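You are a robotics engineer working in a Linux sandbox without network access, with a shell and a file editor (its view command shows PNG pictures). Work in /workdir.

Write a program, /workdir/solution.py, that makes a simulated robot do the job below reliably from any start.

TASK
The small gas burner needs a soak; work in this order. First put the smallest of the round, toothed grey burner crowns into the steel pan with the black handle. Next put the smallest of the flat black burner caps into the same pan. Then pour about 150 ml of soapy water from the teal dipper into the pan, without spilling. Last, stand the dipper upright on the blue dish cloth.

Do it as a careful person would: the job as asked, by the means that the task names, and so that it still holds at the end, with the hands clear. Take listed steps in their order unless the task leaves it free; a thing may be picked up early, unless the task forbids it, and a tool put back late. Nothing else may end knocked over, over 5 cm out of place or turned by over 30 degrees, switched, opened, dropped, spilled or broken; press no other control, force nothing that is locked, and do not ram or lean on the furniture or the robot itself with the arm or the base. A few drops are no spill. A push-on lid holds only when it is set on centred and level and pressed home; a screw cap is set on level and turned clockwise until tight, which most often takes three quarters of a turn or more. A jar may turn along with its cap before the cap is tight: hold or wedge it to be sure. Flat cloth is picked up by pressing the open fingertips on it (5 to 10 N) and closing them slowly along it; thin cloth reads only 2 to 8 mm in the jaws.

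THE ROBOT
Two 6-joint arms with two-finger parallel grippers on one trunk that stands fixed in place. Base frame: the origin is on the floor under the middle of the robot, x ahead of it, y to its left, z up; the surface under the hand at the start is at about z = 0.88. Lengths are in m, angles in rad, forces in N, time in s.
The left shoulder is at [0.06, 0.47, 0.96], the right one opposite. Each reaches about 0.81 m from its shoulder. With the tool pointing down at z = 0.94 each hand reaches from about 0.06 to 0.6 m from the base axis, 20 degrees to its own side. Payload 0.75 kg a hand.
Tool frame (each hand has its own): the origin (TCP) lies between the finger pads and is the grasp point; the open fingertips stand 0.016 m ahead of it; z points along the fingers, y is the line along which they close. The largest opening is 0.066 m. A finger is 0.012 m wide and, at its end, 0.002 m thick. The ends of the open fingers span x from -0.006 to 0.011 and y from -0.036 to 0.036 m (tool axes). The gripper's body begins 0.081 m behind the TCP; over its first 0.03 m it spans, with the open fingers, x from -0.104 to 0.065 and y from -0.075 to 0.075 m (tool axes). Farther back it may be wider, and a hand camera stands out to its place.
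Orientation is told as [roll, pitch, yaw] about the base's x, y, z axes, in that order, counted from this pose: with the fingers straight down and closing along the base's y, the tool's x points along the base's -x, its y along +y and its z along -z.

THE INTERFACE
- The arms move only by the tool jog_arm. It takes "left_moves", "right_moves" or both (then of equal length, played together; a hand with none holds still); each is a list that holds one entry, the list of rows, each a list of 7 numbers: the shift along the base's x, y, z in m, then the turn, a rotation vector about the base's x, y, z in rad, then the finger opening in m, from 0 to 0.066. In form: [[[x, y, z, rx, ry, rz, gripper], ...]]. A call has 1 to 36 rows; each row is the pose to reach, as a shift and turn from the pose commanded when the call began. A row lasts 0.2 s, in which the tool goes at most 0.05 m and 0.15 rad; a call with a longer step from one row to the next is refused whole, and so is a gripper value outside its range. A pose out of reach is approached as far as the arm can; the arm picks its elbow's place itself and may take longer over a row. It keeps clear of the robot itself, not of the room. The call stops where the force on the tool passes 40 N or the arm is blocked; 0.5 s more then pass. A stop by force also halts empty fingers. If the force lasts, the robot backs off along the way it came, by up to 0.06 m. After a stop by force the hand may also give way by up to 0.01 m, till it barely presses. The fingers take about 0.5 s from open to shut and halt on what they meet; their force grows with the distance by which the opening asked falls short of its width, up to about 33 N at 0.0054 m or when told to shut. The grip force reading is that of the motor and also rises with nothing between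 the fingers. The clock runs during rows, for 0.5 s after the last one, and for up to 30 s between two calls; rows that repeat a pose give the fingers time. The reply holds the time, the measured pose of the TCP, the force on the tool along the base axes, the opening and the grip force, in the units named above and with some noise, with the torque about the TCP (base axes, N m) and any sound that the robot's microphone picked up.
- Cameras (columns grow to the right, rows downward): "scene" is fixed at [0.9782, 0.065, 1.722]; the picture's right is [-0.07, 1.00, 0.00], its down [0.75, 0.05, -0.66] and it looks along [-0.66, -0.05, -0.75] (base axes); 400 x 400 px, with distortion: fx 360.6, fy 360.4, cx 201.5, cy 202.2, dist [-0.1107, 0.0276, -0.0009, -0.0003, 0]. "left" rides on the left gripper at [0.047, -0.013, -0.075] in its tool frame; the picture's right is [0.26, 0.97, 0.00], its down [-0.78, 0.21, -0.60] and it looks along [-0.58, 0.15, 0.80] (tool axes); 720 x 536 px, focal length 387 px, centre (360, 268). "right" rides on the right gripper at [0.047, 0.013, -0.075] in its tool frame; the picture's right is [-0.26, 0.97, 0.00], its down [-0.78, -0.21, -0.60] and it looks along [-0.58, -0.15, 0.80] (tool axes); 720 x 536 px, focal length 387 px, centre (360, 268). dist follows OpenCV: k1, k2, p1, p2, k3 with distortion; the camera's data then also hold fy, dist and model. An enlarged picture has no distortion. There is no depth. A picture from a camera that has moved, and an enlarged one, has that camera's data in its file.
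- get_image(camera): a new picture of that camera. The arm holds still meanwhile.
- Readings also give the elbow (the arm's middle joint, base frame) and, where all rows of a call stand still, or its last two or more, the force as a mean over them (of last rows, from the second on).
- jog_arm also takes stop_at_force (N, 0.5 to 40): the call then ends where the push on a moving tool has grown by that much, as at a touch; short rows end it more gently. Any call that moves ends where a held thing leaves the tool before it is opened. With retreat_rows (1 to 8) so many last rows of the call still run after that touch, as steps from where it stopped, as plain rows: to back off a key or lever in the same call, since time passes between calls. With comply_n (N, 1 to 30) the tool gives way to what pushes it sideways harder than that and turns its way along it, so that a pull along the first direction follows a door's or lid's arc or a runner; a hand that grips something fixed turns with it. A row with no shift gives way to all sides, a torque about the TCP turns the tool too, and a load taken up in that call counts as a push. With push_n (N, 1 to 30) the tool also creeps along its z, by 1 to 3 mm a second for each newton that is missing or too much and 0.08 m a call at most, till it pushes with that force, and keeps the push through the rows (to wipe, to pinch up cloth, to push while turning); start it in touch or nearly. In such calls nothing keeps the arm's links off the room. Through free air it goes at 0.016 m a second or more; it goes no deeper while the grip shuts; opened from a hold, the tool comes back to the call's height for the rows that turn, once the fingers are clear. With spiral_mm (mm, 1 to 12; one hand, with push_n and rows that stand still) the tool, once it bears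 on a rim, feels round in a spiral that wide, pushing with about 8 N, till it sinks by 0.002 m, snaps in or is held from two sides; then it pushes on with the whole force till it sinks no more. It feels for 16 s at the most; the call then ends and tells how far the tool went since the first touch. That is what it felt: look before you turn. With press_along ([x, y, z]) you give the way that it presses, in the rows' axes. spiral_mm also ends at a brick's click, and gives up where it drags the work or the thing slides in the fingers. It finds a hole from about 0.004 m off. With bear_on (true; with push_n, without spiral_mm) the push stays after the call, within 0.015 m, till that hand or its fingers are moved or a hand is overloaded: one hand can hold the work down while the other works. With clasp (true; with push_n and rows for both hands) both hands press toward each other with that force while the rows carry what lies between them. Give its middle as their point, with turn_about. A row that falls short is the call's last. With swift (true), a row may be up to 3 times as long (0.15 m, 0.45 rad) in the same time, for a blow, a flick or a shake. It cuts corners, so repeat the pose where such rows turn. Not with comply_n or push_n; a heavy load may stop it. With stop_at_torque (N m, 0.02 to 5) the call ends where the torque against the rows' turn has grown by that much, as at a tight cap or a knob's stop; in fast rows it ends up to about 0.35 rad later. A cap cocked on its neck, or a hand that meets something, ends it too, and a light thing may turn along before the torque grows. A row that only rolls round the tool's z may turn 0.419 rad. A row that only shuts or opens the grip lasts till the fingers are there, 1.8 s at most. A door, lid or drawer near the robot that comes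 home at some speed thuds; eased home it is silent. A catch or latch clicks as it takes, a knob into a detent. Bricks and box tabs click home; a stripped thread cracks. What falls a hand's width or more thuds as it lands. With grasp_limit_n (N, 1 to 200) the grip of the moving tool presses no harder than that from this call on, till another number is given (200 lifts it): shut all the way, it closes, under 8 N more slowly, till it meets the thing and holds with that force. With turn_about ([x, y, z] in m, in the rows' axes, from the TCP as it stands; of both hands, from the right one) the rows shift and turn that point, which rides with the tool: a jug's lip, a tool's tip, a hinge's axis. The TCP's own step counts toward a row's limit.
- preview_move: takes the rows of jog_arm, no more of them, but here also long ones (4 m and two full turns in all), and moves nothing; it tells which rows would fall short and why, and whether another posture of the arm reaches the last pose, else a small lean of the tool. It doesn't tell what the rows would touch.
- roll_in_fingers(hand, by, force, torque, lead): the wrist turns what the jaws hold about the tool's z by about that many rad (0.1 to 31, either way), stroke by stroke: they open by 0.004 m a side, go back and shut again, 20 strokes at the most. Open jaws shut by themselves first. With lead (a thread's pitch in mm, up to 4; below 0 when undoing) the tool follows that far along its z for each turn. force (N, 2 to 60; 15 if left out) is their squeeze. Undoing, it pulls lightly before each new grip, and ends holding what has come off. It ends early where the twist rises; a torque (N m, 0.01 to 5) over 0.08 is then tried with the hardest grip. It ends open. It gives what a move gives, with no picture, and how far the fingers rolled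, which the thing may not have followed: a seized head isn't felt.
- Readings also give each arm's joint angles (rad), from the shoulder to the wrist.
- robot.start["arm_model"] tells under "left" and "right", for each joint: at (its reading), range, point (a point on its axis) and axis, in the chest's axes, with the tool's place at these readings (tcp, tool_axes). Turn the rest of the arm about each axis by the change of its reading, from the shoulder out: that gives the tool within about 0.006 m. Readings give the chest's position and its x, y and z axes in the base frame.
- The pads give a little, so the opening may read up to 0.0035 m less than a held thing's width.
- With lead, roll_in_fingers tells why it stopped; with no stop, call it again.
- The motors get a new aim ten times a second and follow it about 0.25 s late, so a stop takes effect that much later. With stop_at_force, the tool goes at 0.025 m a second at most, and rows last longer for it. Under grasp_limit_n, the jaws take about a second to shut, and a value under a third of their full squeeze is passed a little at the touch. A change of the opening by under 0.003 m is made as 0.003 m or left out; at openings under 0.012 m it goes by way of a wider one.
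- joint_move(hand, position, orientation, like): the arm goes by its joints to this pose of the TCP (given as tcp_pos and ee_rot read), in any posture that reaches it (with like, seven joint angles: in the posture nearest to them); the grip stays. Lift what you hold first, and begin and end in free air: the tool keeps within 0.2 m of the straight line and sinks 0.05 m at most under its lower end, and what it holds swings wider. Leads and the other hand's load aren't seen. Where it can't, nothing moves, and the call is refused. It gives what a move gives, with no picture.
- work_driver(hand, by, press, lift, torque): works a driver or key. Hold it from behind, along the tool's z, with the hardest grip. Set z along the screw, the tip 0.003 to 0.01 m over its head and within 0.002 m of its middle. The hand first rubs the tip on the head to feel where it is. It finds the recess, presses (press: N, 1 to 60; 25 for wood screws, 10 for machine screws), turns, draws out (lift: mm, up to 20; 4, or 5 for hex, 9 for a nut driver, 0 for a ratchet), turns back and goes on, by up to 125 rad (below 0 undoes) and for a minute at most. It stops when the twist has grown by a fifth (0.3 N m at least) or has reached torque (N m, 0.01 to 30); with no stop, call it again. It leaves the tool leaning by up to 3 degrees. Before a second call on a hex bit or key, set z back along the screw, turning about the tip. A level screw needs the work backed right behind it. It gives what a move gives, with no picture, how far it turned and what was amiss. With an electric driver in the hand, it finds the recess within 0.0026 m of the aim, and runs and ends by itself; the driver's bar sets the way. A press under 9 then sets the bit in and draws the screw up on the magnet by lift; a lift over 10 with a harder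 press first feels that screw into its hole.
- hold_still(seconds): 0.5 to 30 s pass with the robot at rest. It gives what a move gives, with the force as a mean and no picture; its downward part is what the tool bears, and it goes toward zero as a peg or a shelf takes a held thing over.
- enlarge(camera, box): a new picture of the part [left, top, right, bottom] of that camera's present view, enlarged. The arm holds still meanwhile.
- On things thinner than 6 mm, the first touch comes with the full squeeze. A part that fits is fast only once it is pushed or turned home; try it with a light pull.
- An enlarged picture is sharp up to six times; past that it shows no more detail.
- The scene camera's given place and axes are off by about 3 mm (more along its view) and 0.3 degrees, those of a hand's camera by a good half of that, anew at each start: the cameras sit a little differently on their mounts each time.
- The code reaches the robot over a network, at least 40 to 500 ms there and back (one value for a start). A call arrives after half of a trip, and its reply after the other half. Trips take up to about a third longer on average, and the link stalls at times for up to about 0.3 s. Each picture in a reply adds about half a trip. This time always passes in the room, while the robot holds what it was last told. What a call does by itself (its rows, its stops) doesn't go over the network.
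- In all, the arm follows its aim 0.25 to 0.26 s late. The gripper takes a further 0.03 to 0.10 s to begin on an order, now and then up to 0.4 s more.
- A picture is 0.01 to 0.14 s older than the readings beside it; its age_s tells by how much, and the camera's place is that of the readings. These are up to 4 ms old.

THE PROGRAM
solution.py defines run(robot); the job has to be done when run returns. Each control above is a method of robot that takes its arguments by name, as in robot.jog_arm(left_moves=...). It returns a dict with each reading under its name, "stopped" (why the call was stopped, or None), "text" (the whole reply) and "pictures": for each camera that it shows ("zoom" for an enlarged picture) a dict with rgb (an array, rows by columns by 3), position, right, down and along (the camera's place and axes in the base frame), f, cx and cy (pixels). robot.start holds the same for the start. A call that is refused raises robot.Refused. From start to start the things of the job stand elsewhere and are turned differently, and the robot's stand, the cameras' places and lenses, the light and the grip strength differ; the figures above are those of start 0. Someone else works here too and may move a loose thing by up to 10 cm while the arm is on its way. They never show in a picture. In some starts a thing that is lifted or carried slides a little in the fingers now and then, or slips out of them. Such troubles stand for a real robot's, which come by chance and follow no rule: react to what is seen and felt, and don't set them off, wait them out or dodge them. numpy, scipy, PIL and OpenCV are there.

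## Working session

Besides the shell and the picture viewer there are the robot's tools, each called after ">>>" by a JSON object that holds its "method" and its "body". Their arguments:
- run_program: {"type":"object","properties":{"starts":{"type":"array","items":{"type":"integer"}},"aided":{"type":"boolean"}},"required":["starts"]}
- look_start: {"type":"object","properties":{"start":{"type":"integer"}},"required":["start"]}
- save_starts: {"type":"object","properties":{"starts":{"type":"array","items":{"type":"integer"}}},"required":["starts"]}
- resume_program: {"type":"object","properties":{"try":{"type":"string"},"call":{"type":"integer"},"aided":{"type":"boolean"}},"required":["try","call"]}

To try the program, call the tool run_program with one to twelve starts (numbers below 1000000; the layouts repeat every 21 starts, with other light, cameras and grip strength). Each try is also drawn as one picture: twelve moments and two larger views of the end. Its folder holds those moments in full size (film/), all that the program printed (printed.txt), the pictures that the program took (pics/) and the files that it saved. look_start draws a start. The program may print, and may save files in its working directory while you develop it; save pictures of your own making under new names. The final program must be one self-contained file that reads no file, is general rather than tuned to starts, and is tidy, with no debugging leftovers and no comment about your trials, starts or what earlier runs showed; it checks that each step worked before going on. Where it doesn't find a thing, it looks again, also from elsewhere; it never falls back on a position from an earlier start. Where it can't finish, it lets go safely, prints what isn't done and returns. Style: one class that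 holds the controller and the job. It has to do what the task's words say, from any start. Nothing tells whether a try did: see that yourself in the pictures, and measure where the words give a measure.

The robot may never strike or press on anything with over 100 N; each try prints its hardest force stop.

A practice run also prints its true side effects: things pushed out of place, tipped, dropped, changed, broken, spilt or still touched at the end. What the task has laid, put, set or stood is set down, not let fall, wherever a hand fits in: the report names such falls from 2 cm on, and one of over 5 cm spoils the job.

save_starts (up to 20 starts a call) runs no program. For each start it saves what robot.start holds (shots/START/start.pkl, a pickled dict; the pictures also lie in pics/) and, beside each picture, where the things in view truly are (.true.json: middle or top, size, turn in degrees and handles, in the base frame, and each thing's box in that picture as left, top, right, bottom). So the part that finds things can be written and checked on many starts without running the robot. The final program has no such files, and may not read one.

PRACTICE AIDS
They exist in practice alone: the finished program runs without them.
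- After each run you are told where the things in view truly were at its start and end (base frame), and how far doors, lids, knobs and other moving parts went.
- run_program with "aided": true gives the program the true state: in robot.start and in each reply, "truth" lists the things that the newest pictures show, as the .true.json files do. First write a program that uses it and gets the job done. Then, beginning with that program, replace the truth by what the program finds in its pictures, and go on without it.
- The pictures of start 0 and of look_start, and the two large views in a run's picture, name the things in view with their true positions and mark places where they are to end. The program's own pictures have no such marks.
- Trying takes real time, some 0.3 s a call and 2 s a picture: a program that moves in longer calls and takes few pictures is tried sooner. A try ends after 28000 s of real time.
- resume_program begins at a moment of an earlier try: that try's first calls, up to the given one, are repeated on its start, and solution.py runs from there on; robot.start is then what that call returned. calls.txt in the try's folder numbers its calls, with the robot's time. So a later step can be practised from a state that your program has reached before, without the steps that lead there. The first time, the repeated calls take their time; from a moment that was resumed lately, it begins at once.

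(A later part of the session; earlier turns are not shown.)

```bash
cd /workdir; ls dev runs | head -100; wc -l dev/main.py; sed -n 1,380p dev/main.py
```

```text
dev:
base.py
chk_scene.py
dbg.py
ed.py
exp1.py
exp2.py
fix1.py
fix2.py
fix3.py
fix4.py
fix5.py
fix6.py
geo.py
harness.py
kin.py
main.py
main_v1.py
mont.py
off.py
p_head.py
panset.py
shape.py
show.py
t1.py
t10.py
t11.py
t12.py
t13.py
t14.py
t15.py
t2.py
t3.py
t4.py
t5.py
t6.py
t7.py
t8.py
t9.py
tr.sh

runs:
003_start0
004_start0
005_start4
006_start8
007_start0
007_start8
008_start0
008_start1
008_start6
009_start0
010_start21
010_start22
010_start23
010_start24
010_start25
010_start26
010_start27
010_start28
010_start29
010_start30
010_start31
010_start32
011_start42
011_start43
012_start0
012_start26
013_start12
013_start20
013_start6
014_start1
015_start44
015_start45
015_start46
015_start47
016_start12
016_start20
1099 dev/main.py
"""Puts the small burner's crown and cap into the pan, pours 150 ml of soapy water on them
and stands the dipper on the dish cloth."""
from contextlib import suppress
from types import SimpleNamespace as Record

import cv2
import numpy as np
from numpy.linalg import inv, norm
from scipy.optimize import least_squares
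from scipy.spatial.transform import Rotation

TABLE = 0.88
TRAVEL_HEIGHT = 1.06
OPEN = 0.066
WANTED_ML = 150.0
UP = np.array([0.0, 0.0, 1.0])
TOOL_DOWN = np.diag([-1.0, 1.0, -1.0])
STOP_ROOM = 0.09
STRAIGHTEST_ELBOW = 0.36
BENT_ELBOW = 1.15
JOINT_PLAY = np.array([0.002, 0.016, 0.006, 0.003, 0.003, 0.002])
LOADED_PLAY = np.array([0.003, 0.017, 0.009, 0.003, 0.006, 0.002])
TRIES = 6


# ------------------------------------------------------------------ geometry

def turn(vector):
    return Rotation.from_rotvec(vector).as_matrix()


def turn_vector(matrix):
    return Rotation.from_matrix(matrix).as_rotvec()


def heading(angle):
    angle = np.asarray(angle, float)
    return np.stack([np.cos(angle), np.sin(angle), 0 * angle], -1)


def wrap(angle):
    return (angle + np.pi) % (2 * np.pi) - np.pi


def pose(position=(0, 0, 0), rotation=np.eye(3)):
    frame = np.zeros(np.broadcast_shapes(np.shape(position)[:-1], rotation.shape[:-2]) + (4, 4))
    frame[..., :3, :3], frame[..., :3, 3], frame[..., 3, 3] = rotation, position, 1
    return frame


def standing(position, yaw=0.0, height=TABLE):
    return pose([position[0], position[1], height], turn(UP * yaw))


def origin(frame):
    return frame[..., :3, 3]


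def yaw_of(frame):
    return np.arctan2(frame[1, 0], frame[0, 0])


def lean_of(frame):
    return np.arccos(np.clip(abs(frame[2, 2]), 0, 1))


def apart(one, other):
    return norm(origin(one)[:2] - origin(other)[:2])


def apply(frame, points):
    return points @ np.swapaxes(frame[..., :3, :3], -1, -2) + origin(frame)[..., None, :]


def between(start, end, count=24):
    share = np.linspace(0, 1, count)[:, None]
    spin = turn_vector(end[:3, :3] @ start[:3, :3].T)
    return pose(origin(start) + share * (origin(end) - origin(start)), turn(share * spin) @ start[:3, :3])


def rings(*radius_and_height, count=72):
    circle = heading(np.arange(count) * 2 * np.pi / count)
    return np.vstack([circle * radius + UP * height for radius, height in radius_and_height])


def finger(gap, side):
    """Corners of one finger's cross-sections from its tip to its root, in the tool's frame."""
    return np.array([[0.002 + edge * (0.007 + 0.31 * back), side * (gap / 2 + out), 0.016 - back]
                     for back in np.linspace(0, 0.072, 10) for edge in (-1, 1)
                     for out in (0.1 * back, 0.002 + 0.375 * back)])


def block(*spans):
    return np.stack(np.meshgrid(*spans), -1).reshape(-1, 3)


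def hand_parts(gap):
    return [finger(gap, -1), finger(gap, 1), block((-0.03, 0.065), (-0.075, 0.075), (-0.16, -0.078)),
            block((-0.104, -0.03), (-0.025, 0.025), (-0.125, -0.078))]


def fingers(gap):
    return np.vstack([finger(gap, -1), finger(gap, 1)])


PALM = block(np.linspace(-0.104, 0.065, 12), np.linspace(-0.075, 0.075, 7), -0.078)


# ------------------------------------------------------------------ kinematics

def chain(arm, angles):
    """The tool's frames at rows of joint angles, and their Jacobians."""
    frame, axes, points = pose(np.zeros((len(angles), 3))), [], []
    for axis, point, angle in zip(arm.axes, arm.points, (angles - arm.home).T):
        axes.append(frame[:, :3, :3] @ axis)
        points.append(frame[:, :3, :3] @ point + origin(frame))
        rotation = turn(angle[:, None] * axis)
        frame = frame @ pose(point - rotation @ point, rotation)
    frame, axes = frame @ arm.tool, np.stack(axes, 1)
    sweeps = np.cross(axes, origin(frame)[:, None] - np.stack(points, 1))
    return frame, np.concatenate([sweeps, 0.2 * axes], 2).transpose(0, 2, 1)


def true_tool(arm, angles):
    return pose(arm.shift) @ chain(arm, np.atleast_2d(angles) + arm.offsets)[0]


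def solve(arm, frames):
    """Joint readings that truly bring the tool to the frames; not numbers where it cannot get."""
    frames = pose(-arm.shift) @ np.reshape(frames, (-1, 4, 4))
    angles = np.tile([0, 0, 1.3, 0, 1.5, 0.0], (len(frames), 1))
    way = origin(frames) - arm.points[1]
    angles[:, 0] = np.arctan2(way[:, 1], way[:, 0])
    for _ in range(30):
        reached, jacobian = chain(arm, angles)
        spin = turn_vector(frames[:, :3, :3] @ reached[:, :3, :3].transpose(0, 2, 1))
        miss = np.c_[origin(frames) - origin(reached), 0.2 * spin]
        if np.abs(miss).max() < 1e-5:
            break
        across = jacobian.transpose(0, 2, 1)
        step = np.linalg.solve(across @ jacobian + 1e-5 * np.eye(6), across @ miss[..., None])[..., 0]
        angles += step / np.maximum(1, np.abs(step).max(1, keepdims=True) / 0.4)
    angles -= arm.offsets
    angles[:, 5] = wrap(angles[:, 5])
    angles[norm(miss, axis=1) > 1e-3] = np.nan
    return angles


def continuous(roll, angles):
    """Paths of joint angles with the wrist's roll going on from `roll` without a jump."""
    angles = angles.copy()
    steps = wrap(np.diff(angles[..., 5], axis=-1, prepend=roll))
    angles[..., 5] = roll + np.cumsum(steps, -1)
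    return angles


def margin(arm, angles):
    """How far the joints stay from their stops."""
    return np.nan_to_num(np.minimum(angles - arm.limits[0], arm.limits[1] - angles).min(-1), nan=-1.0)


# ------------------------------------------------------------------ pictures

def view_of(picture):
    axes = Rotation.from_matrix(np.c_[picture['right'], picture['down'], picture['along']]).as_matrix()
    return Record(rgb=picture['rgb'], frame=pose(picture['position'], axes), dist=picture.get('dist', (0, 0)),
                  focal=np.array([picture['f'], picture.get('fy', picture['f'])]),
                  centre=np.array([picture['cx'], picture['cy']]),
                  free=np.pad(np.ones(np.subtract(picture['rgb'].shape[:2], 4), np.float32), 2))


def project(view, points):
    local = (points - origin(view.frame)) @ view.frame[:3, :3]
    ray = local[..., :2] / np.maximum(local[..., 2:], 1e-3)
    square = np.minimum((ray ** 2).sum(-1, keepdims=True), 1.5)
    return ray * (1 + view.dist[0] * square + view.dist[1] * square ** 2) * view.focal + view.centre


def pixel_size(view, point):
    return norm(point - origin(view.frame)) / view.focal[0]


def sample(image, pixels):
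    pixels = np.clip(pixels - 0.5, -1e4, 1e4).astype(np.float32)
    return cv2.remap(image, pixels[..., 0], pixels[..., 1], cv2.INTER_LINEAR, borderMode=cv2.BORDER_REPLICATE)


def cover(view, points, border):
    """Marks the part of a picture that a convex body hides."""
    hull = cv2.convexHull(np.int32(np.clip(project(view, points), -1e4, 1e4)))
    cv2.fillConvexPoly(view.free, hull, 0)
    cv2.polylines(view.free, [hull], True, 0, 2 * border)


def level_grid(middle, height, half, step):
    span = np.arange(-half, half + 1e-9, step)
    return np.stack(np.broadcast_arrays(middle[0] + span[:, None], middle[1] + span, height), -1)


def darkness(view):
    grey = view.rgb.mean(2, dtype=np.float32)
    return -grey / max(np.percentile(grey, 80), 30)


def tealness(view):
    return view.rgb @ np.float32([-1, 2, -1]) / 120


def ring_score(image, free, radius, soft, signed):
    """How much of a circle of this radius (in cells) round each cell runs along an edge."""
    smooth = cv2.GaussianBlur(image, (0, 0), 1.0)
    slope = -np.gradient(smooth, axis=0) - 1j * np.gradient(smooth, axis=1)
    slope = free * slope / (np.abs(slope) + soft)
    span = np.arange(-int(radius) - 3, int(radius) + 4)
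    offset = span[:, None] + 1j * span
    weight = np.exp(-0.5 * (np.abs(offset) - radius) ** 2)
    outward = offset / np.maximum(np.abs(offset), 1)
    terms = [(slope ** power, outward ** power * weight / weight.sum()) for power in ((1, 2) if signed else (2,))]
    return sum(cv2.filter2D(np.float32(part(field)), -1, np.float32(part(kernel)), borderType=cv2.BORDER_CONSTANT)
               for field, kernel in terms for part in (np.real, np.imag)) / len(terms)


def candidates(view, kind, middle, half):
    """Places within `half` of the middle where a thing of this kind may stand, the likeliest first."""
    step = 0.002
    cells = level_grid(middle, TABLE + kind.height, half + kind.radius + 0.01, step)
    pixels = project(view, cells)
    image = cv2.GaussianBlur(kind.image(view), (0, 0), max(0.3, 0.4 * step / pixel_size(view, middle)))
    score = ring_score(sample(image, pixels), sample(view.free, pixels), kind.radius / step, kind.soft, kind.signed)
    score[np.abs(cells[..., :2] - middle[:2]).max(-1) > half] = 0
    best = (score >= cv2.dilate(score, np.ones((15, 15)))) & (score > 0.1)
    return cells[best][np.argsort(-score[best])]


def handle_direction(view, kind, place):
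    """The direction in which a bar of the handle's colour leaves the vessel, and how clearly it does."""
    angles = np.arange(0, 2 * np.pi, 0.02)
    axis = np.linspace(*kind.handle, 30)[7:-4]
    bar = heading(angles)[:, None] * axis[:, :1] + UP * axis[:, 2:] + [*place[:2], TABLE]
    aside = heading(angles + np.pi / 2)[:, None]
    coloured = np.float32(kind.image(view) > kind.handle_tone)
    coloured = cv2.GaussianBlur(coloured, (0, 0), 0.003 / pixel_size(view, place))
    left, middle, right = (sample(coloured, project(view, bar + aside * shift)) for shift in (-0.022, 0, 0.022))
    free = sample(view.free, project(view, bar))
    score = (free * middle * (1 - 0.6 * np.maximum(left, right))).mean(1) + 0.3 * (free * middle).min(1)
    score = cv2.GaussianBlur(np.tile(score, 3)[None], (0, 0), 3)[0, len(angles):-len(angles)]
    return wrap(angles[np.argmax(score)]), score.max()


def is_toothed(view, frame):
    image = cv2.GaussianBlur(darkness(view), (0, 0), max(0.7, 0.0005 / pixel_size(view, origin(frame))))
    circle = rings((0.018, CROWN.height + 0.005), count=240)
    profile = np.tile(sample(image, project(view, apply(frame, circle))[None]), 3)
    return np.median(np.abs(profile - cv2.GaussianBlur(profile, (0, 0), 4))) > 0.014


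def outline(view, frame, parts):
    """Points on the outline of a thing made of convex parts: (own points, pixels, outward normals)."""
    hulls, found = [], []
    for cloud, count in parts:
        corners = project(view, apply(frame, cloud)).astype(np.float32)
        hull = cv2.convexHull(corners, returnPoints=False)[:, 0]
        hulls.append(corners[hull])
        hull = np.r_[hull, hull[0]]
        way = np.r_[0, np.cumsum(norm(np.diff(corners[hull], axis=0), axis=1))]
        stops = np.arange(count) * way[-1] / count
        points = np.stack([np.interp(stops, way, axis) for axis in cloud[hull].T], -1)
        pixels = project(view, apply(frame, points))
        along = np.roll(pixels, -1, 0) - np.roll(pixels, 1, 0)
        found.append(np.c_[points, pixels, along[:, ::-1] * [1, -1] / (norm(along, axis=1, keepdims=True) + 1e-9)])
    found = np.array([row for own, rows in zip(hulls, found) for row in rows
                      if all(hull is own or cv2.pointPolygonTest(hull, tuple(row[3:5]), True) < -2 for hull in hulls)])
    return found[:, :3], found[:, 3:5], found[:, 5:]


def edge_offsets(image, pixels, normals, reach, signed):
    """How far along each normal the image falls off most steeply, and by how much it falls there."""
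    steps = np.arange(-int(reach) - 3, int(reach) + 3.1, 0.5)
    profile = sample(image, pixels[:, None] + normals[:, None] * steps[:, None])
    fall = profile[:, :-6] - profile[:, 6:]
    if not signed:
        fall = cv2.GaussianBlur(np.abs(fall), (7, 1), 0)
    steps = steps[3:-3]
    best = np.argmax(fall * (1 - 0.4 * (steps / steps[-1]) ** 2), axis=1)
    height = fall[np.arange(len(fall)), best]
    weight = np.maximum(fall - 0.6 * height[:, None], 0) * (np.abs(steps - steps[best, None]) <= 2.5) + 1e-12
    return weight @ steps / weight.sum(1), height


def fit(view, kind, frame, spread, reach, pivot=(0, 0, 0)):
    """Moves a thing's outline onto the picture's edges, which lie within `reach` of it. `spread` tells how far
    it may shift and turn about its `pivot`. Returns its frame and the share of its visible outline that was found."""
    image = cv2.GaussianBlur(kind.image(view), (0, 0), 0.8)
    size, spread, change = pixel_size(view, origin(frame)), np.array(spread), np.zeros(6)

    def moved(x):
        about = frame @ pose(pivot)
        return pose(origin(about) + x[:3] * spread[:3], turn(x[3:] * spread[3:]) @ about[:3, :3]) @ inv(pose(pivot))

    def misses(x):
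        return ((project(view, apply(moved(x), points)) - edges) * normals).sum(1)[seen] * size

    def cost(x):
        miss = misses(x) / max(reach / 5, 0.5 * size)
        return np.r_[np.sign(miss) * np.sqrt(np.log1p(miss ** 2)) * 0.7, x]

    for reach in np.geomspace(reach, 0.0015, 5):
        points, pixels, normals = outline(view, moved(change), kind.parts)
        offsets, falls = edge_offsets(image, pixels, normals, max(reach / size, 1.5), kind.signed)
        edges = pixels + normals * offsets[:, None]
        seen = (falls > kind.contrast) & (sample(view.free, edges[None])[0] > 0.99)
        change = least_squares(cost, change, max_nfev=12).x
    visible = max(sample(view.free, pixels[None]).sum(), 0.6 * len(points))
    return moved(change), np.sum(np.abs(misses(change)) < max(0.0009, size)) / visible


# ------------------------------------------------------------------ the things

CROWN = Record(name='crown', gap=0.046, radius=0.023, height=0.015, top=0.02, handle=None, toothed=True,
               tips=0.004, pitch=0.375,
               image=darkness, signed=True, soft=0.04, contrast=0.06, share=0.35, tilt_error=1.0,
               parts=[(rings((0.0236, 0.012), (0.0236, 0.014), (0.0213, 0.02)), 60)])
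CAP = Record(name='cap', gap=0.053, radius=0.0265, height=0.003, top=0.005, handle=None, toothed=False,
             tips=-0.003, pitch=0.0,
             image=darkness, signed=True, soft=0.04, contrast=0.1, share=0.55, tilt_error=0.02,
             parts=[(rings((0.0265, 0.0008), (0.0265, 0.0035), (0.0251, 0.005)), 60)])
PAN = Record(name='pan', radius=0.068, height=0.071, top=0.072, inside=0.064, floor=0.004,
             handle=np.array([[0.08, 0, 0.06], [0.21, 0, 0.087]]), handle_tone=-0.42,
             image=darkness, signed=False, soft=0.01, contrast=0.1, share=0.48, tilt_error=0.05,
             parts=[(np.vstack([rings((0.0682, 0.071)), [[x, 40 * x * x - 0.076, 0.071] for x in (-.008, 0, .008)]]), 100)])
DIPPER = Record(name='dipper', gap=0.02, radius=0.075, height=0.082, top=0.088,
                handle=np.array([[0.08, 0, 0.078], [0.2, 0, 0.084]]), handle_tone=0.45,
                image=tealness, signed=True, soft=0.05, contrast=0.15, share=0.35, tilt_error=0.012,
                parts=[(rings((0.0752, 0.079), (0.0752, 0.082), (0.074, 0.083)), 100),
                       (rings((0.071, 0.078), (0.0563, 0.0025), (0.0538, 0)), 100),
                       (np.array([[x, side * width, z] for x, width, heights in
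                                  ((0.08, 0.011, (0.0745, 0.0825)), (0.19, 0.0131, (0.0815, 0.0863)))
                                  for side in (-1, 1) for z in heights]), 60)])
KINDS = {kind.name: kind for kind in (CROWN, CAP, PAN, DIPPER)}
CLOTH_SIDE = 0.2

# The hand takes the dipper's handle from its sides, leaning back so that the handle's end bears under the hand.
HANDLE_ROTATION = turn(UP * np.pi) @ turn([0, -0.5, 0]) @ TOOL_DOWN
HANDLE_GRIP = pose(np.array([0.11, 0, 0.082]) + 0.03 * HANDLE_ROTATION[:, 2], HANDLE_ROTATION)
GRIPPED = np.array([0.11, 0, 0.078])
DIPPER_BOWL = np.vstack([rings((0.056, 0), (0.062, 0.03), (0.076, 0.08), count=24), rings((0.03, 0), count=8)])
DIPPER_BODY = np.vstack([DIPPER_BOWL, block(np.linspace(0.09, 0.207, 8), 0, 0.076)])
# A slow stream runs down the dipper's wall and leaves it at the foot, so foot and spout both go over the pan.
DIPPER_FOOT = np.array([0, -0.056, 0])
DIPPER_LIP = np.array([0, -0.085, 0.083])
FOOT_BEHIND = 0.024
CARRY_HEIGHT = 1.0
DRY_TILT = 0.2
# The water stands over the lip before it runs: about so many millilitres stay in beyond what a level allows.
HELD_BACK = 140.0


def water_below(tilt, point):
    """Millilitres that the dipper holds under a level through its own `point` when it is tilted to its spout."""
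    heights = np.arange(0.0025, 0.085, 0.001)
    radii = 0.0545 + 0.19 * heights
    cut = np.clip((point[1] + (point[2] - heights) / np.tan(max(tilt, 0.03))) / radii, -1, 1)
    return 1000 * np.sum(radii ** 2 * (np.pi - np.arccos(cut) + cut * np.sqrt(1 - cut ** 2)))


def water_line(view, frame):
    """Height of the water over the dipper's foot at points round its wall; not numbers where it is hidden."""
    angles = np.radians(np.arange(-60, 241, 2.0))
    heights = np.arange(0.076, 0.025, -0.00025)
    wall = apply(frame, heading(angles)[:, None] * (0.0545 + 0.19 * heights)[:, None] + UP * heights[:, None])
    colours = sample(cv2.GaussianBlur(view.rgb.astype(np.float32), (0, 0), 0.8), project(view, wall))
    teal = colours[..., 0] < 0.55 * colours[..., 1]
    dry = np.clip(np.argmin(teal, axis=1), 0, len(heights) - 1)
    rows = np.arange(len(angles))
    toward = origin(view.frame) - origin(frame)
    facing = heading(angles) @ frame[:3, :3].T @ toward / norm(toward[:2]) < -0.35
    below = colours[rows, np.minimum(dry + 20, len(heights) - 1)].mean(1)
    good = facing & (dry > 4) & (below > 0.45 * np.median(below[facing]))
    return np.where(good, (wall[rows, dry, 2] - origin(frame)[2]) / frame[2, 2], np.nan)
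```

```bash
cd /workdir; sed -n 380,760p dev/main.py
```

```text
class Soak:
    """The controller of both arms and the job."""

    def __init__(self, robot):
        self.robot = robot
        self.left, self.right = self.describe('left'), self.describe('right')
        self.note(robot.start)
        self.scene = view_of(robot.start['pictures']['scene'])
        self.scene_shift = np.zeros(3)
        self.places, self.marks = {}, {}
        self.hold = None
        self.held_back, self.full, self.poured, self.tipped = HELD_BACK, None, 0.0, 0.0

    # -------------------------------------------------------------- arms

    def describe(self, name):
        start = self.robot.start
        model, chest = start['arm_model'][name], np.array(start['chest position'])
        home, limits, points, axes = (np.delete(model[key], 2, 0) for key in ('at', 'range', 'point', 'axis'))
        limits = limits + [STOP_ROOM, -STOP_ROOM]
        limits[2, 0] = max(limits[2, 0], STRAIGHTEST_ELBOW)
        read = pose(start[name + '_tcp_pos'], Rotation.from_euler('xyz', start[name + '_ee_rot']).as_matrix() @ TOOL_DOWN)
        return Record(name=name, home=home, limits=limits.T, points=points + chest, axes=axes / norm(axes, axis=1)[:, None],
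                      tool=pose(model['tcp'] + chest, Rotation.from_matrix(np.transpose(model['tool_axes'])).as_matrix()),
                      mount=inv(read) @ view_of(start['pictures'][name]).frame, mount_shift=np.zeros(3),
                      offsets=np.zeros(6), shift=np.zeros(3), sights=[], opening=OPEN, holding=None, taken=None,
                      asked=np.delete(start[name + '_joint angles'], 2), slack=np.zeros(6))

    def note(self, reply):
        for arm in (self.left, self.right):
            arm.angles = np.delete(reply[arm.name + '_joint angles'], 2)
            arm.gap = reply[arm.name + '_finger_gap']
        return reply

    def tool(self, arm):
        return true_tool(arm, arm.angles)[0]

    def jog(self, arm, path):
        """One call through rows of joint angles. A joint that turns back is also asked to take up its play.
        False if the arm was stopped."""
        reach = norm((origin(self.tool(arm)) - arm.points[1])[:2])
        play = (LOADED_PLAY if arm.holding is DIPPER else JOINT_PLAY) * [1, reach / 0.4, 1, 1, 1, 1]
        before, lag = arm.angles, arm.asked - arm.angles
        slack, anchor, aims = arm.slack, arm.angles, [arm.asked]
        for angles in path:
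            moved = np.abs(angles - anchor) > 0.002
            slack = np.where(moved, np.sign(angles - anchor) * play, slack)
            anchor = np.where(moved, angles, anchor)
            aims.append(np.clip(angles + lag + slack - arm.slack, arm.limits[0] + 0.01, arm.limits[1] - 0.01))
        frames = chain(arm, np.array(aims + aims[-1:] * 2))[0]
        spins = turn_vector(frames[1:, :3, :3] @ frames[0, :3, :3].T)
        rows = np.c_[origin(frames[1:]) - origin(frames[0]), spins, np.full(len(spins), arm.opening)]
        reply = self.note(self.robot.jog_arm(**{arm.name + '_moves': [rows.tolist()]}))
        stopped = reply['stopped'] or 'out of reach' in reply['text']
        arm.asked = arm.angles if stopped else aims[-1]
        stuck = np.clip(arm.slack + arm.asked - arm.angles - lag, -play, play)
        arm.slack = np.where(np.abs(arm.angles - before) > 0.002, slack, stuck)
        self.check_load(arm)
        return not stopped

    @staticmethod
    def check_load(arm):
        if arm.holding and arm.gap < 0.004:
            kind, arm.holding = arm.holding, None
            raise RuntimeError(f'the {kind.name} slipped out of the hand')

    def glide(self, arm, path, speed):
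        """Goes along a path of joint angles, easing in and out. False if the arm was stopped."""
        path = np.clip(np.vstack([arm.angles, path]), arm.limits[0] + 0.02, arm.limits[1] - 0.02)
        frames = chain(arm, path)[0]
        shifts = norm(np.diff(origin(frames), axis=0), axis=1)
        spins = norm(turn_vector(frames[1:, :3, :3] @ frames[:-1, :3, :3].transpose(0, 2, 1)), axis=1)
        way = np.r_[0, np.cumsum(np.maximum(shifts / 0.018, spins / 0.06) / speed + 1e-9)]
        calls = int(way[-1] // 32) + 1
        share = np.linspace(0, 1, int(way[-1] / calls) + 3)[1:]
        stops = (np.arange(calls)[:, None] + share ** 2 * (3 - 2 * share)) * way[-1] / calls
        return all(self.jog(arm, np.stack([np.interp(row, way, joint) for joint in path.T], -1)) for row in stops)

    def follow(self, arm, path, speed=1.0):
        """Goes to the end of a path. A stretched arm's own friction can stop it; it then goes on more slowly."""
        if np.isnan(path).any():
            raise RuntimeError(f'the {arm.name} arm does not reach there')
        for slower in (1, 2, 3):
            if self.glide(arm, path, speed / slower):
                return
            if arm.angles[2] > BENT_ELBOW:
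                break
            path = path[np.argmin(norm(path - arm.angles, axis=1)):]
        raise RuntimeError(f'the {arm.name} arm was stopped')

    def move(self, arm, frame, speed=1.0, within=None):
        """Goes straight to the frame, and once or twice more if it comes to rest over `within` off it."""
        for _ in range(3):
            self.follow(arm, continuous(arm.angles[5], solve(arm, between(self.tool(arm), frame, 12))), speed)
            miss = inv(frame) @ self.tool(arm)
            if within is None or max(norm(origin(miss)), 0.1 * norm(turn_vector(miss[:3, :3]))) < within:
                return

    def travel(self, arm, frame):
        """Goes to the frame by way of a height that clears everything on the table."""
        stops = [arm.angles]
        for end in (self.tool(arm), frame):
            lifts = np.linspace(max(0, TRAVEL_HEIGHT - end[2, 3]), 0, 8)
            angles = solve(arm, pose(lifts[:, None] * UP) @ end)
            stops += list(angles[margin(arm, angles) > 0.05][:1])
        stops.append(solve(arm, frame)[0])
        self.follow(arm, np.vstack([np.linspace(a, b, 12) for a, b in zip(stops, stops[1:])]))

    @staticmethod
    def before(arm, frame, back):
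        """The tool's frame `back` before the given one, pitched and twisted no more than the joints need."""
        changes = block(0, np.arange(10) * -0.05, np.arange(-5, 6) * 0.05)
        frames = frame @ pose(rotation=turn(changes @ HANDLE_ROTATION)) @ pose(-UP * back)
        score = 20 * np.minimum(margin(arm, solve(arm, frames)), 0.05) - norm(changes, axis=1)
        return frames[np.argmax(score)]

    def withdraw(self, arm):
        """Draws a hand that is down among the things back along its fingers."""
        if self.tool(arm)[2, 3] < 0.97 and arm.holding is not DIPPER:
            self.move(arm, self.before(arm, self.tool(arm), 0.1), 0.5)

    def grip(self, arm, opening):
        arm.opening, arm.holding = float(np.clip(opening, 0, OPEN)), None
        self.note(self.robot.jog_arm(**{arm.name + '_moves': [[[0, 0, 0, 0, 0, 0, arm.opening]] * 5]}))

    def grasp(self, arm, kind, place):
        """Shuts the fingers on the thing that stands at the place."""
        self.grip(arm, 0)
        if abs(arm.gap - kind.gap) > 0.009:
            self.grip(arm, OPEN)
            raise RuntimeError(f'the fingers missed the {kind.name}')
        arm.holding, arm.taken, self.hold = kind, place, inv(self.tool(arm)) @ place
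        del self.places[kind.name]

    def wait(self, seconds):
        self.note(self.robot.hold_still(seconds=seconds))

    def park(self, arm):
        """Takes the hand out of the scene camera's way."""
        rest = pose([0.26, arm.points[1][1], 1.13], TOOL_DOWN)
        if arm.holding is DIPPER:
            self.carry(standing((0.4, 0.22), 2.4, CARRY_HEIGHT))
        elif norm(origin(self.tool(arm)) - origin(rest)) > 0.04:
            self.travel(arm, rest)

    def clearance(self, points, ignore=(), in_pan=False):
        """How far each cloud of points stays from the things on the table."""
        gaps = [np.ones(points.shape[:-1])]
        for name, frame in self.places.items():
            kind, local = KINDS[name], apply(inv(frame), points)
            if name in ignore:
                continue
            radius = norm(local[..., :2], axis=-1)
            beside = kind.inside - radius if in_pan and kind is PAN else radius - kind.radius - 0.004
            above = local[..., 2] - kind.top
            gaps.append(np.hypot(np.maximum(beside, 0), np.maximum(above, 0)) + np.minimum(np.maximum(beside, above), 0))
            if kind.handle is not None:
                root, end = kind.handle
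                along = np.clip((local[..., :1] - root[0]) / (end[0] - root[0]), 0, 1)
                gaps.append(norm(local - root - along * (end - root), axis=-1) - 0.012)
        return np.min(gaps, axis=(0, -1))

    # -------------------------------------------------------------- seeing

    def scene_view(self, picture):
        view = view_of(picture)
        view.frame = pose(self.scene_shift) @ view.frame
        for arm in (self.left, self.right):
            for part in hand_parts(arm.gap):
                cover(view, apply(self.tool(arm), part), 3)
        return view

    def overview(self):
        return self.scene_view(self.robot.get_image(camera='scene')['pictures']['scene'])

    def zoom(self, point, half):
        """An enlarged picture from the scene camera of what lies within `half` of the point."""
        size = self.scene.rgb.shape[0]
        width = int(np.clip(2 * half / pixel_size(self.scene, point), size / 6, size))
        corner = np.clip(project(self.scene, point) - width / 2, 0, size - width).astype(int).tolist()
        reply = self.robot.enlarge(camera='scene', box=corner + [corner[0] + width, corner[1] + width])
        return self.scene_view(reply['pictures']['zoom'])

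    def camera(self, arm):
        return self.tool(arm) @ pose(arm.mount_shift) @ arm.mount

    def hand_view(self, arm):
        view = view_of(self.robot.get_image(camera=arm.name)['pictures'][arm.name])
        view.frame = self.camera(arm)
        for side in (-1, 1):
            cover(view, apply(self.tool(arm), finger(arm.gap, side)), 12)
        if arm.holding:
            cover(view, apply(self.tool(arm), rings((0.03, 0), (0.03, 0.02))), 12)
        return view

    def spot(self, view, kind, near, half, spread, height=TABLE):
        """The frame of the thing of this kind that the picture shows best within `half` of `near`, or None."""
        known, best, best_share = self.places.get(kind.name), None, kind.share
        lowered = Record(**{**vars(view), 'frame': pose(UP * (TABLE - height)) @ view.frame})
        for place in candidates(lowered, kind, near, half)[:4]:
            direction, clear = (0.0, 1.0) if kind.handle is None else handle_direction(view, kind, place)
            if clear < 0.4:
                if known is None or apart(known, pose(place)) > 0.025:
                    continue
                direction = yaw_of(known)
            frame, share = fit(view, kind, standing(place, direction, height), spread, 0.005)
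            if share > best_share and (kind.handle is not None or is_toothed(view, frame) == kind.toothed):
                best, best_share = frame, share
        return best

    def look_for(self, kind, near, half):
        """Looks with the scene camera; what it finds also serves the hands as a landmark."""
        view = self.zoom(np.r_[near[:2], TABLE + kind.top / 2], max(half, 0.03) + (0.03 if kind.handle is None else 0.16))
        if self.left.holding:
            cover(view, apply(self.dipper(), DIPPER_BOWL), 3)
        frame = self.spot(view, kind, near, half, (0.01, 0.01, 1e-6, 1e-6, 1e-6, 0.05))
        if frame is not None:
            mark = self.marks.get(kind.name)
            if mark is None or norm(mark.place - origin(frame)) > 0.004:
                self.marks[kind.name] = Record(place=origin(frame), error=0.004 if kind is CROWN else 0.002)
            self.places[kind.name] = frame
        return frame is not None

    def stays(self, kind, within):
        """True if the scene camera still shows the thing at its place."""
        place = self.places[kind.name]
        return self.look_for(kind, origin(place), 0.02) and apart(place, self.places[kind.name]) < within

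    def find(self, kind):
        """Finds a thing wherever it stands: at its last place, in the whole scene, and else with a hand."""
        known = self.places.get(kind.name)
        if known is not None and self.look_for(kind, origin(known), 0.02):
            return
        self.park(self.left)
        self.park(self.right)
        middle, half = (np.array([0.5, 0, TABLE]), 0.6) if known is None else (origin(known), 0.2)
        for _ in range(2):
            places = candidates(self.overview(), kind, middle, half)
            places = [place for place in places if 0.17 < place[0] < 0.75 and not self.in_pan(place, kind)]
            if any(self.look_for(kind, place, kind.radius) for place in places[:8]):
                return
        arm = self.left if kind is DIPPER else self.right
        places = arm.points[1] + np.vstack([reach * heading(np.sign(-arm.points[1][1]) * np.array([0.1, 0.5, 0.9, 1.2]))
                                            for reach in (0.3, 0.48)])
        likeliest = origin(self.places['pan']) if known is None and 'pan' in self.places else middle
        for place in sorted(places * [1, 1, 0] + UP * TABLE, key=lambda place: norm(place - likeliest)):
            if self.peer(arm, place, 0.22) and self.sight(arm, kind, place, 0.15):
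                return
        self.places.pop(kind.name, None)
        raise RuntimeError(f'the {kind.name} is nowhere to be seen')

    def in_pan(self, place, kind):
        return kind is not PAN and 'pan' in self.places and norm((place - origin(self.places['pan']))[:2]) < PAN.radius

    def peer(self, arm, point, distance, twist=0.0, lean=0.2):
        """Brings the hand where its camera sees the point between the fingertips. False if it cannot."""
        outward = np.arctan2(*(point - arm.points[1])[1::-1])
        leans = lean + np.arange(0, 0.7, 0.1)
        rotations = turn(UP * outward) @ turn(leans[:, None] * [0, -1, 0]) @ turn(UP * twist) @ TOOL_DOWN
        frames = pose(point - rotations @ [0.03 - 0.4 * distance, 0, distance], rotations)
        good = margin(arm, solve(arm, frames)) > 0.1
        if good.any():
            self.travel(arm, frames[np.argmax(good)])
        return good.any()

    def sight(self, arm, kind, near=None, half=0.12):
        """Looks for a thing with the hand's camera, and learns from it how the arm's readings err."""
        sure = len(arm.sights) >= 3
        tilt = 0.02 if sure or kind is CROWN else 0.07
        spread = (0.01, 0.01, 0.004 if sure else 0.015, tilt, tilt, 0.05)
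        view = self.hand_view(arm)
        frame = self.spot(view, kind, origin(self.places[kind.name]) if near is None else near, half, spread)
        if frame is None or self.in_pan(origin(frame), kind):
            return False
        mark = self.marks.get(kind.name)
        if mark is None or norm((mark.place - origin(frame))[:2]) > (0.012 if sure else 0.06):
            mark = self.marks[kind.name] = Record(place=origin(standing(origin(frame))), error=0.03)
        seen = inv(view.frame) @ frame
        arm.sights.append(Record(angles=arm.angles, seen=seen, mark=mark, kind=kind))
        self.calibrate(arm)
        frame = self.camera(arm) @ seen
        self.places[kind.name] = standing(origin(frame), yaw_of(frame), (frame[2, 3] + TABLE) / 2)
        return True

    @staticmethod
    def calibrate(arm):
        """Fits the offsets of the arm's joints, foot and camera to all that its camera has seen."""
        marks = list({id(sight.mark): sight.mark for sight in arm.sights}.values())
        which = [[id(mark) for mark in marks].index(id(sight.mark)) for sight in arm.sights]
        angles, seen = (np.array([getattr(sight, key) for sight in arm.sights]) for key in ('angles', 'seen'))
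        middles = np.array([pose(UP * sight.kind.height) for sight in arm.sights])
        errors = 0.001 + 0.004 * norm(origin(seen), axis=1)[:, None]
        tilt_errors = np.array([[sight.kind.tilt_error] for sight in arm.sights])
        spread = np.r_[0.015, 0.015, 0.015, 0.05, 0.05, 0.02, 0.01, 0.01, 0.004, [0.0015] * 3]

        def cost(x):
            arm.offsets, arm.shift, arm.mount_shift = np.split(x[:12] * spread, [6, 9])
            places = np.array([mark.place + np.r_[shift * mark.error, 0]
                               for mark, shift in zip(marks, x[12:].reshape(-1, 2))])
            found = true_tool(arm, angles) @ pose(arm.mount_shift) @ arm.mount @ seen @ middles
            misses = (origin(found) - origin(middles) - places[which]) / errors
            return np.r_[x, misses.ravel(), (found[:, :2, 2] / tilt_errors).ravel()]

        cost(least_squares(cost, np.zeros(12 + 2 * len(marks)), loss='soft_l1', f_scale=1.5).x)

    def learn_arm(self, arm, kind, distance):
        """Looks at a thing from three sides, so that the arm's error is known before the hand goes near."""
        for twist, lean, more in ((0.0, 0.2, 0.05), (1.1, 0.4, 0.0), (-1.1, 0.1, 0.02)):
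            if self.peer(arm, origin(self.places[kind.name]) + UP * kind.height, distance + more, twist, lean):
                self.sight(arm, kind)

    def range_scene(self):
        """Corrects the scene camera's distance by the size at which it shows the standing dipper."""
        place = self.places['dipper']
        view = self.zoom(origin(place) + UP * 0.05, 0.115)
        frame, share = fit(view, DIPPER, place, (0.02, 0.02, 0.02, 1e-6, 1e-6, 0.02), 0.003)
        if share > 0.6:
            self.scene_shift = self.scene_shift + origin(place) - origin(frame)
            self.marks.clear()

    def see_cloth(self):
        """The middle of the blue cloth as the scene camera shows it now, or None."""
        view, step = self.overview(), 0.004
        if self.left.holding or 'dipper' in self.places:
            cover(view, apply(self.dipper() if self.left.holding else self.places['dipper'], DIPPER_BOWL), 2)
        cells = level_grid((0.55, 0), TABLE, 0.55, step)
        colours, free = sample(view.rgb, project(view, cells)), sample(view.free, project(view, cells))
        shade = colours.mean(2) * free
        white = np.median(colours[shade > np.percentile(shade[shade > 0], 60)], axis=0)
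        red, green, blue = np.moveaxis(colours / white, 2, 0)
        votes = np.float32(free * np.where((red < 0.72 * blue) & (red > 0.45 * blue) & (green < 0.93 * blue) & (blue > 0.3), 1, -0.3))
        around = level_grid((0, 0), 0, 0.148, step)
        squares = [np.float32(np.abs(around @ turn(UP * yaw)).max(-1) < CLOTH_SIDE / 2) for yaw in np.arange(16) * np.pi / 32]
        score = np.max([cv2.filter2D(votes, -1, square / square.sum()) for square in squares], axis=0)
        return cells[score > score.max() - 0.005].mean(0) if score.max() > 0.15 else None

    def find_cloth(self):
        middle = self.see_cloth()
        if middle is None:
            self.park(self.left)
            self.park(self.right)
            middle = self.see_cloth()
        if middle is None:
            raise RuntimeError('the cloth is nowhere to be seen')
        return middle

    # -------------------------------------------------------------- crown and cap

    def plan_pinch(self, kind):
        """The tool's frame for taking a part from the table, with level fingertips clear of its neighbours."""
        arm, place = self.right, origin(self.places[kind.name])
        yaws, pitches, _ = block(np.arange(-12, 12) * np.pi / 12, np.arange(-5, 6) * 0.125, 0).T
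        rotations = turn(yaws[:, None] * UP) @ turn(pitches[:, None] * [0, 1, 0]) @ TOOL_DOWN
        lowest = np.sign(-rotations[:, 2, 0].round(3))
        tips = np.c_[0.002 + 0.004 * lowest, 0 * lowest, 0 * lowest + 0.016]
        frames = pose(place + UP * kind.tips, rotations) @ pose(-tips)
        angles = solve(arm, frames)
        reach = np.minimum(margin(arm, angles), margin(arm, solve(arm, pose(UP * 0.11) @ frames)))
        room = self.clearance(apply(frames, np.vstack([fingers(OPEN), PALM])), ignore=[kind.name])
        score = 30 * np.minimum(room, 0.03) + 3 * np.minimum(reach, 0.2) - np.abs(np.abs(pitches) - kind.pitch)
        score -= 0.05 * np.abs(np.nan_to_num(angles[:, 5])) + 0.5 * (pitches * kind.pitch < 0)
        best = np.argmax(np.where(reach > 0.03, score, -np.inf))
        if reach[best] <= 0.03 or room[best] < -0.003:
            raise RuntimeError(f'the hand cannot get at the {kind.name}')
        return inv(pose(place)) @ frames[best]

    def close_in(self, arm, kind, aim, backs):
        """Goes down to a thing step by step, seeing after each step that it is still there."""
        self.travel(arm, aim(self.places[kind.name], backs[0]))
        for back in backs:
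            place = self.places[kind.name]
            self.move(arm, aim(place, back), 0.5, 0.003)
            if not self.sight(arm, kind) or apart(place, self.places[kind.name]) > 0.015:
                raise RuntimeError(f'the {kind.name} is not where it was')

    def pick(self, kind):
        """Takes the part from the table."""
        arm = self.right
        self.grip(arm, OPEN)
```

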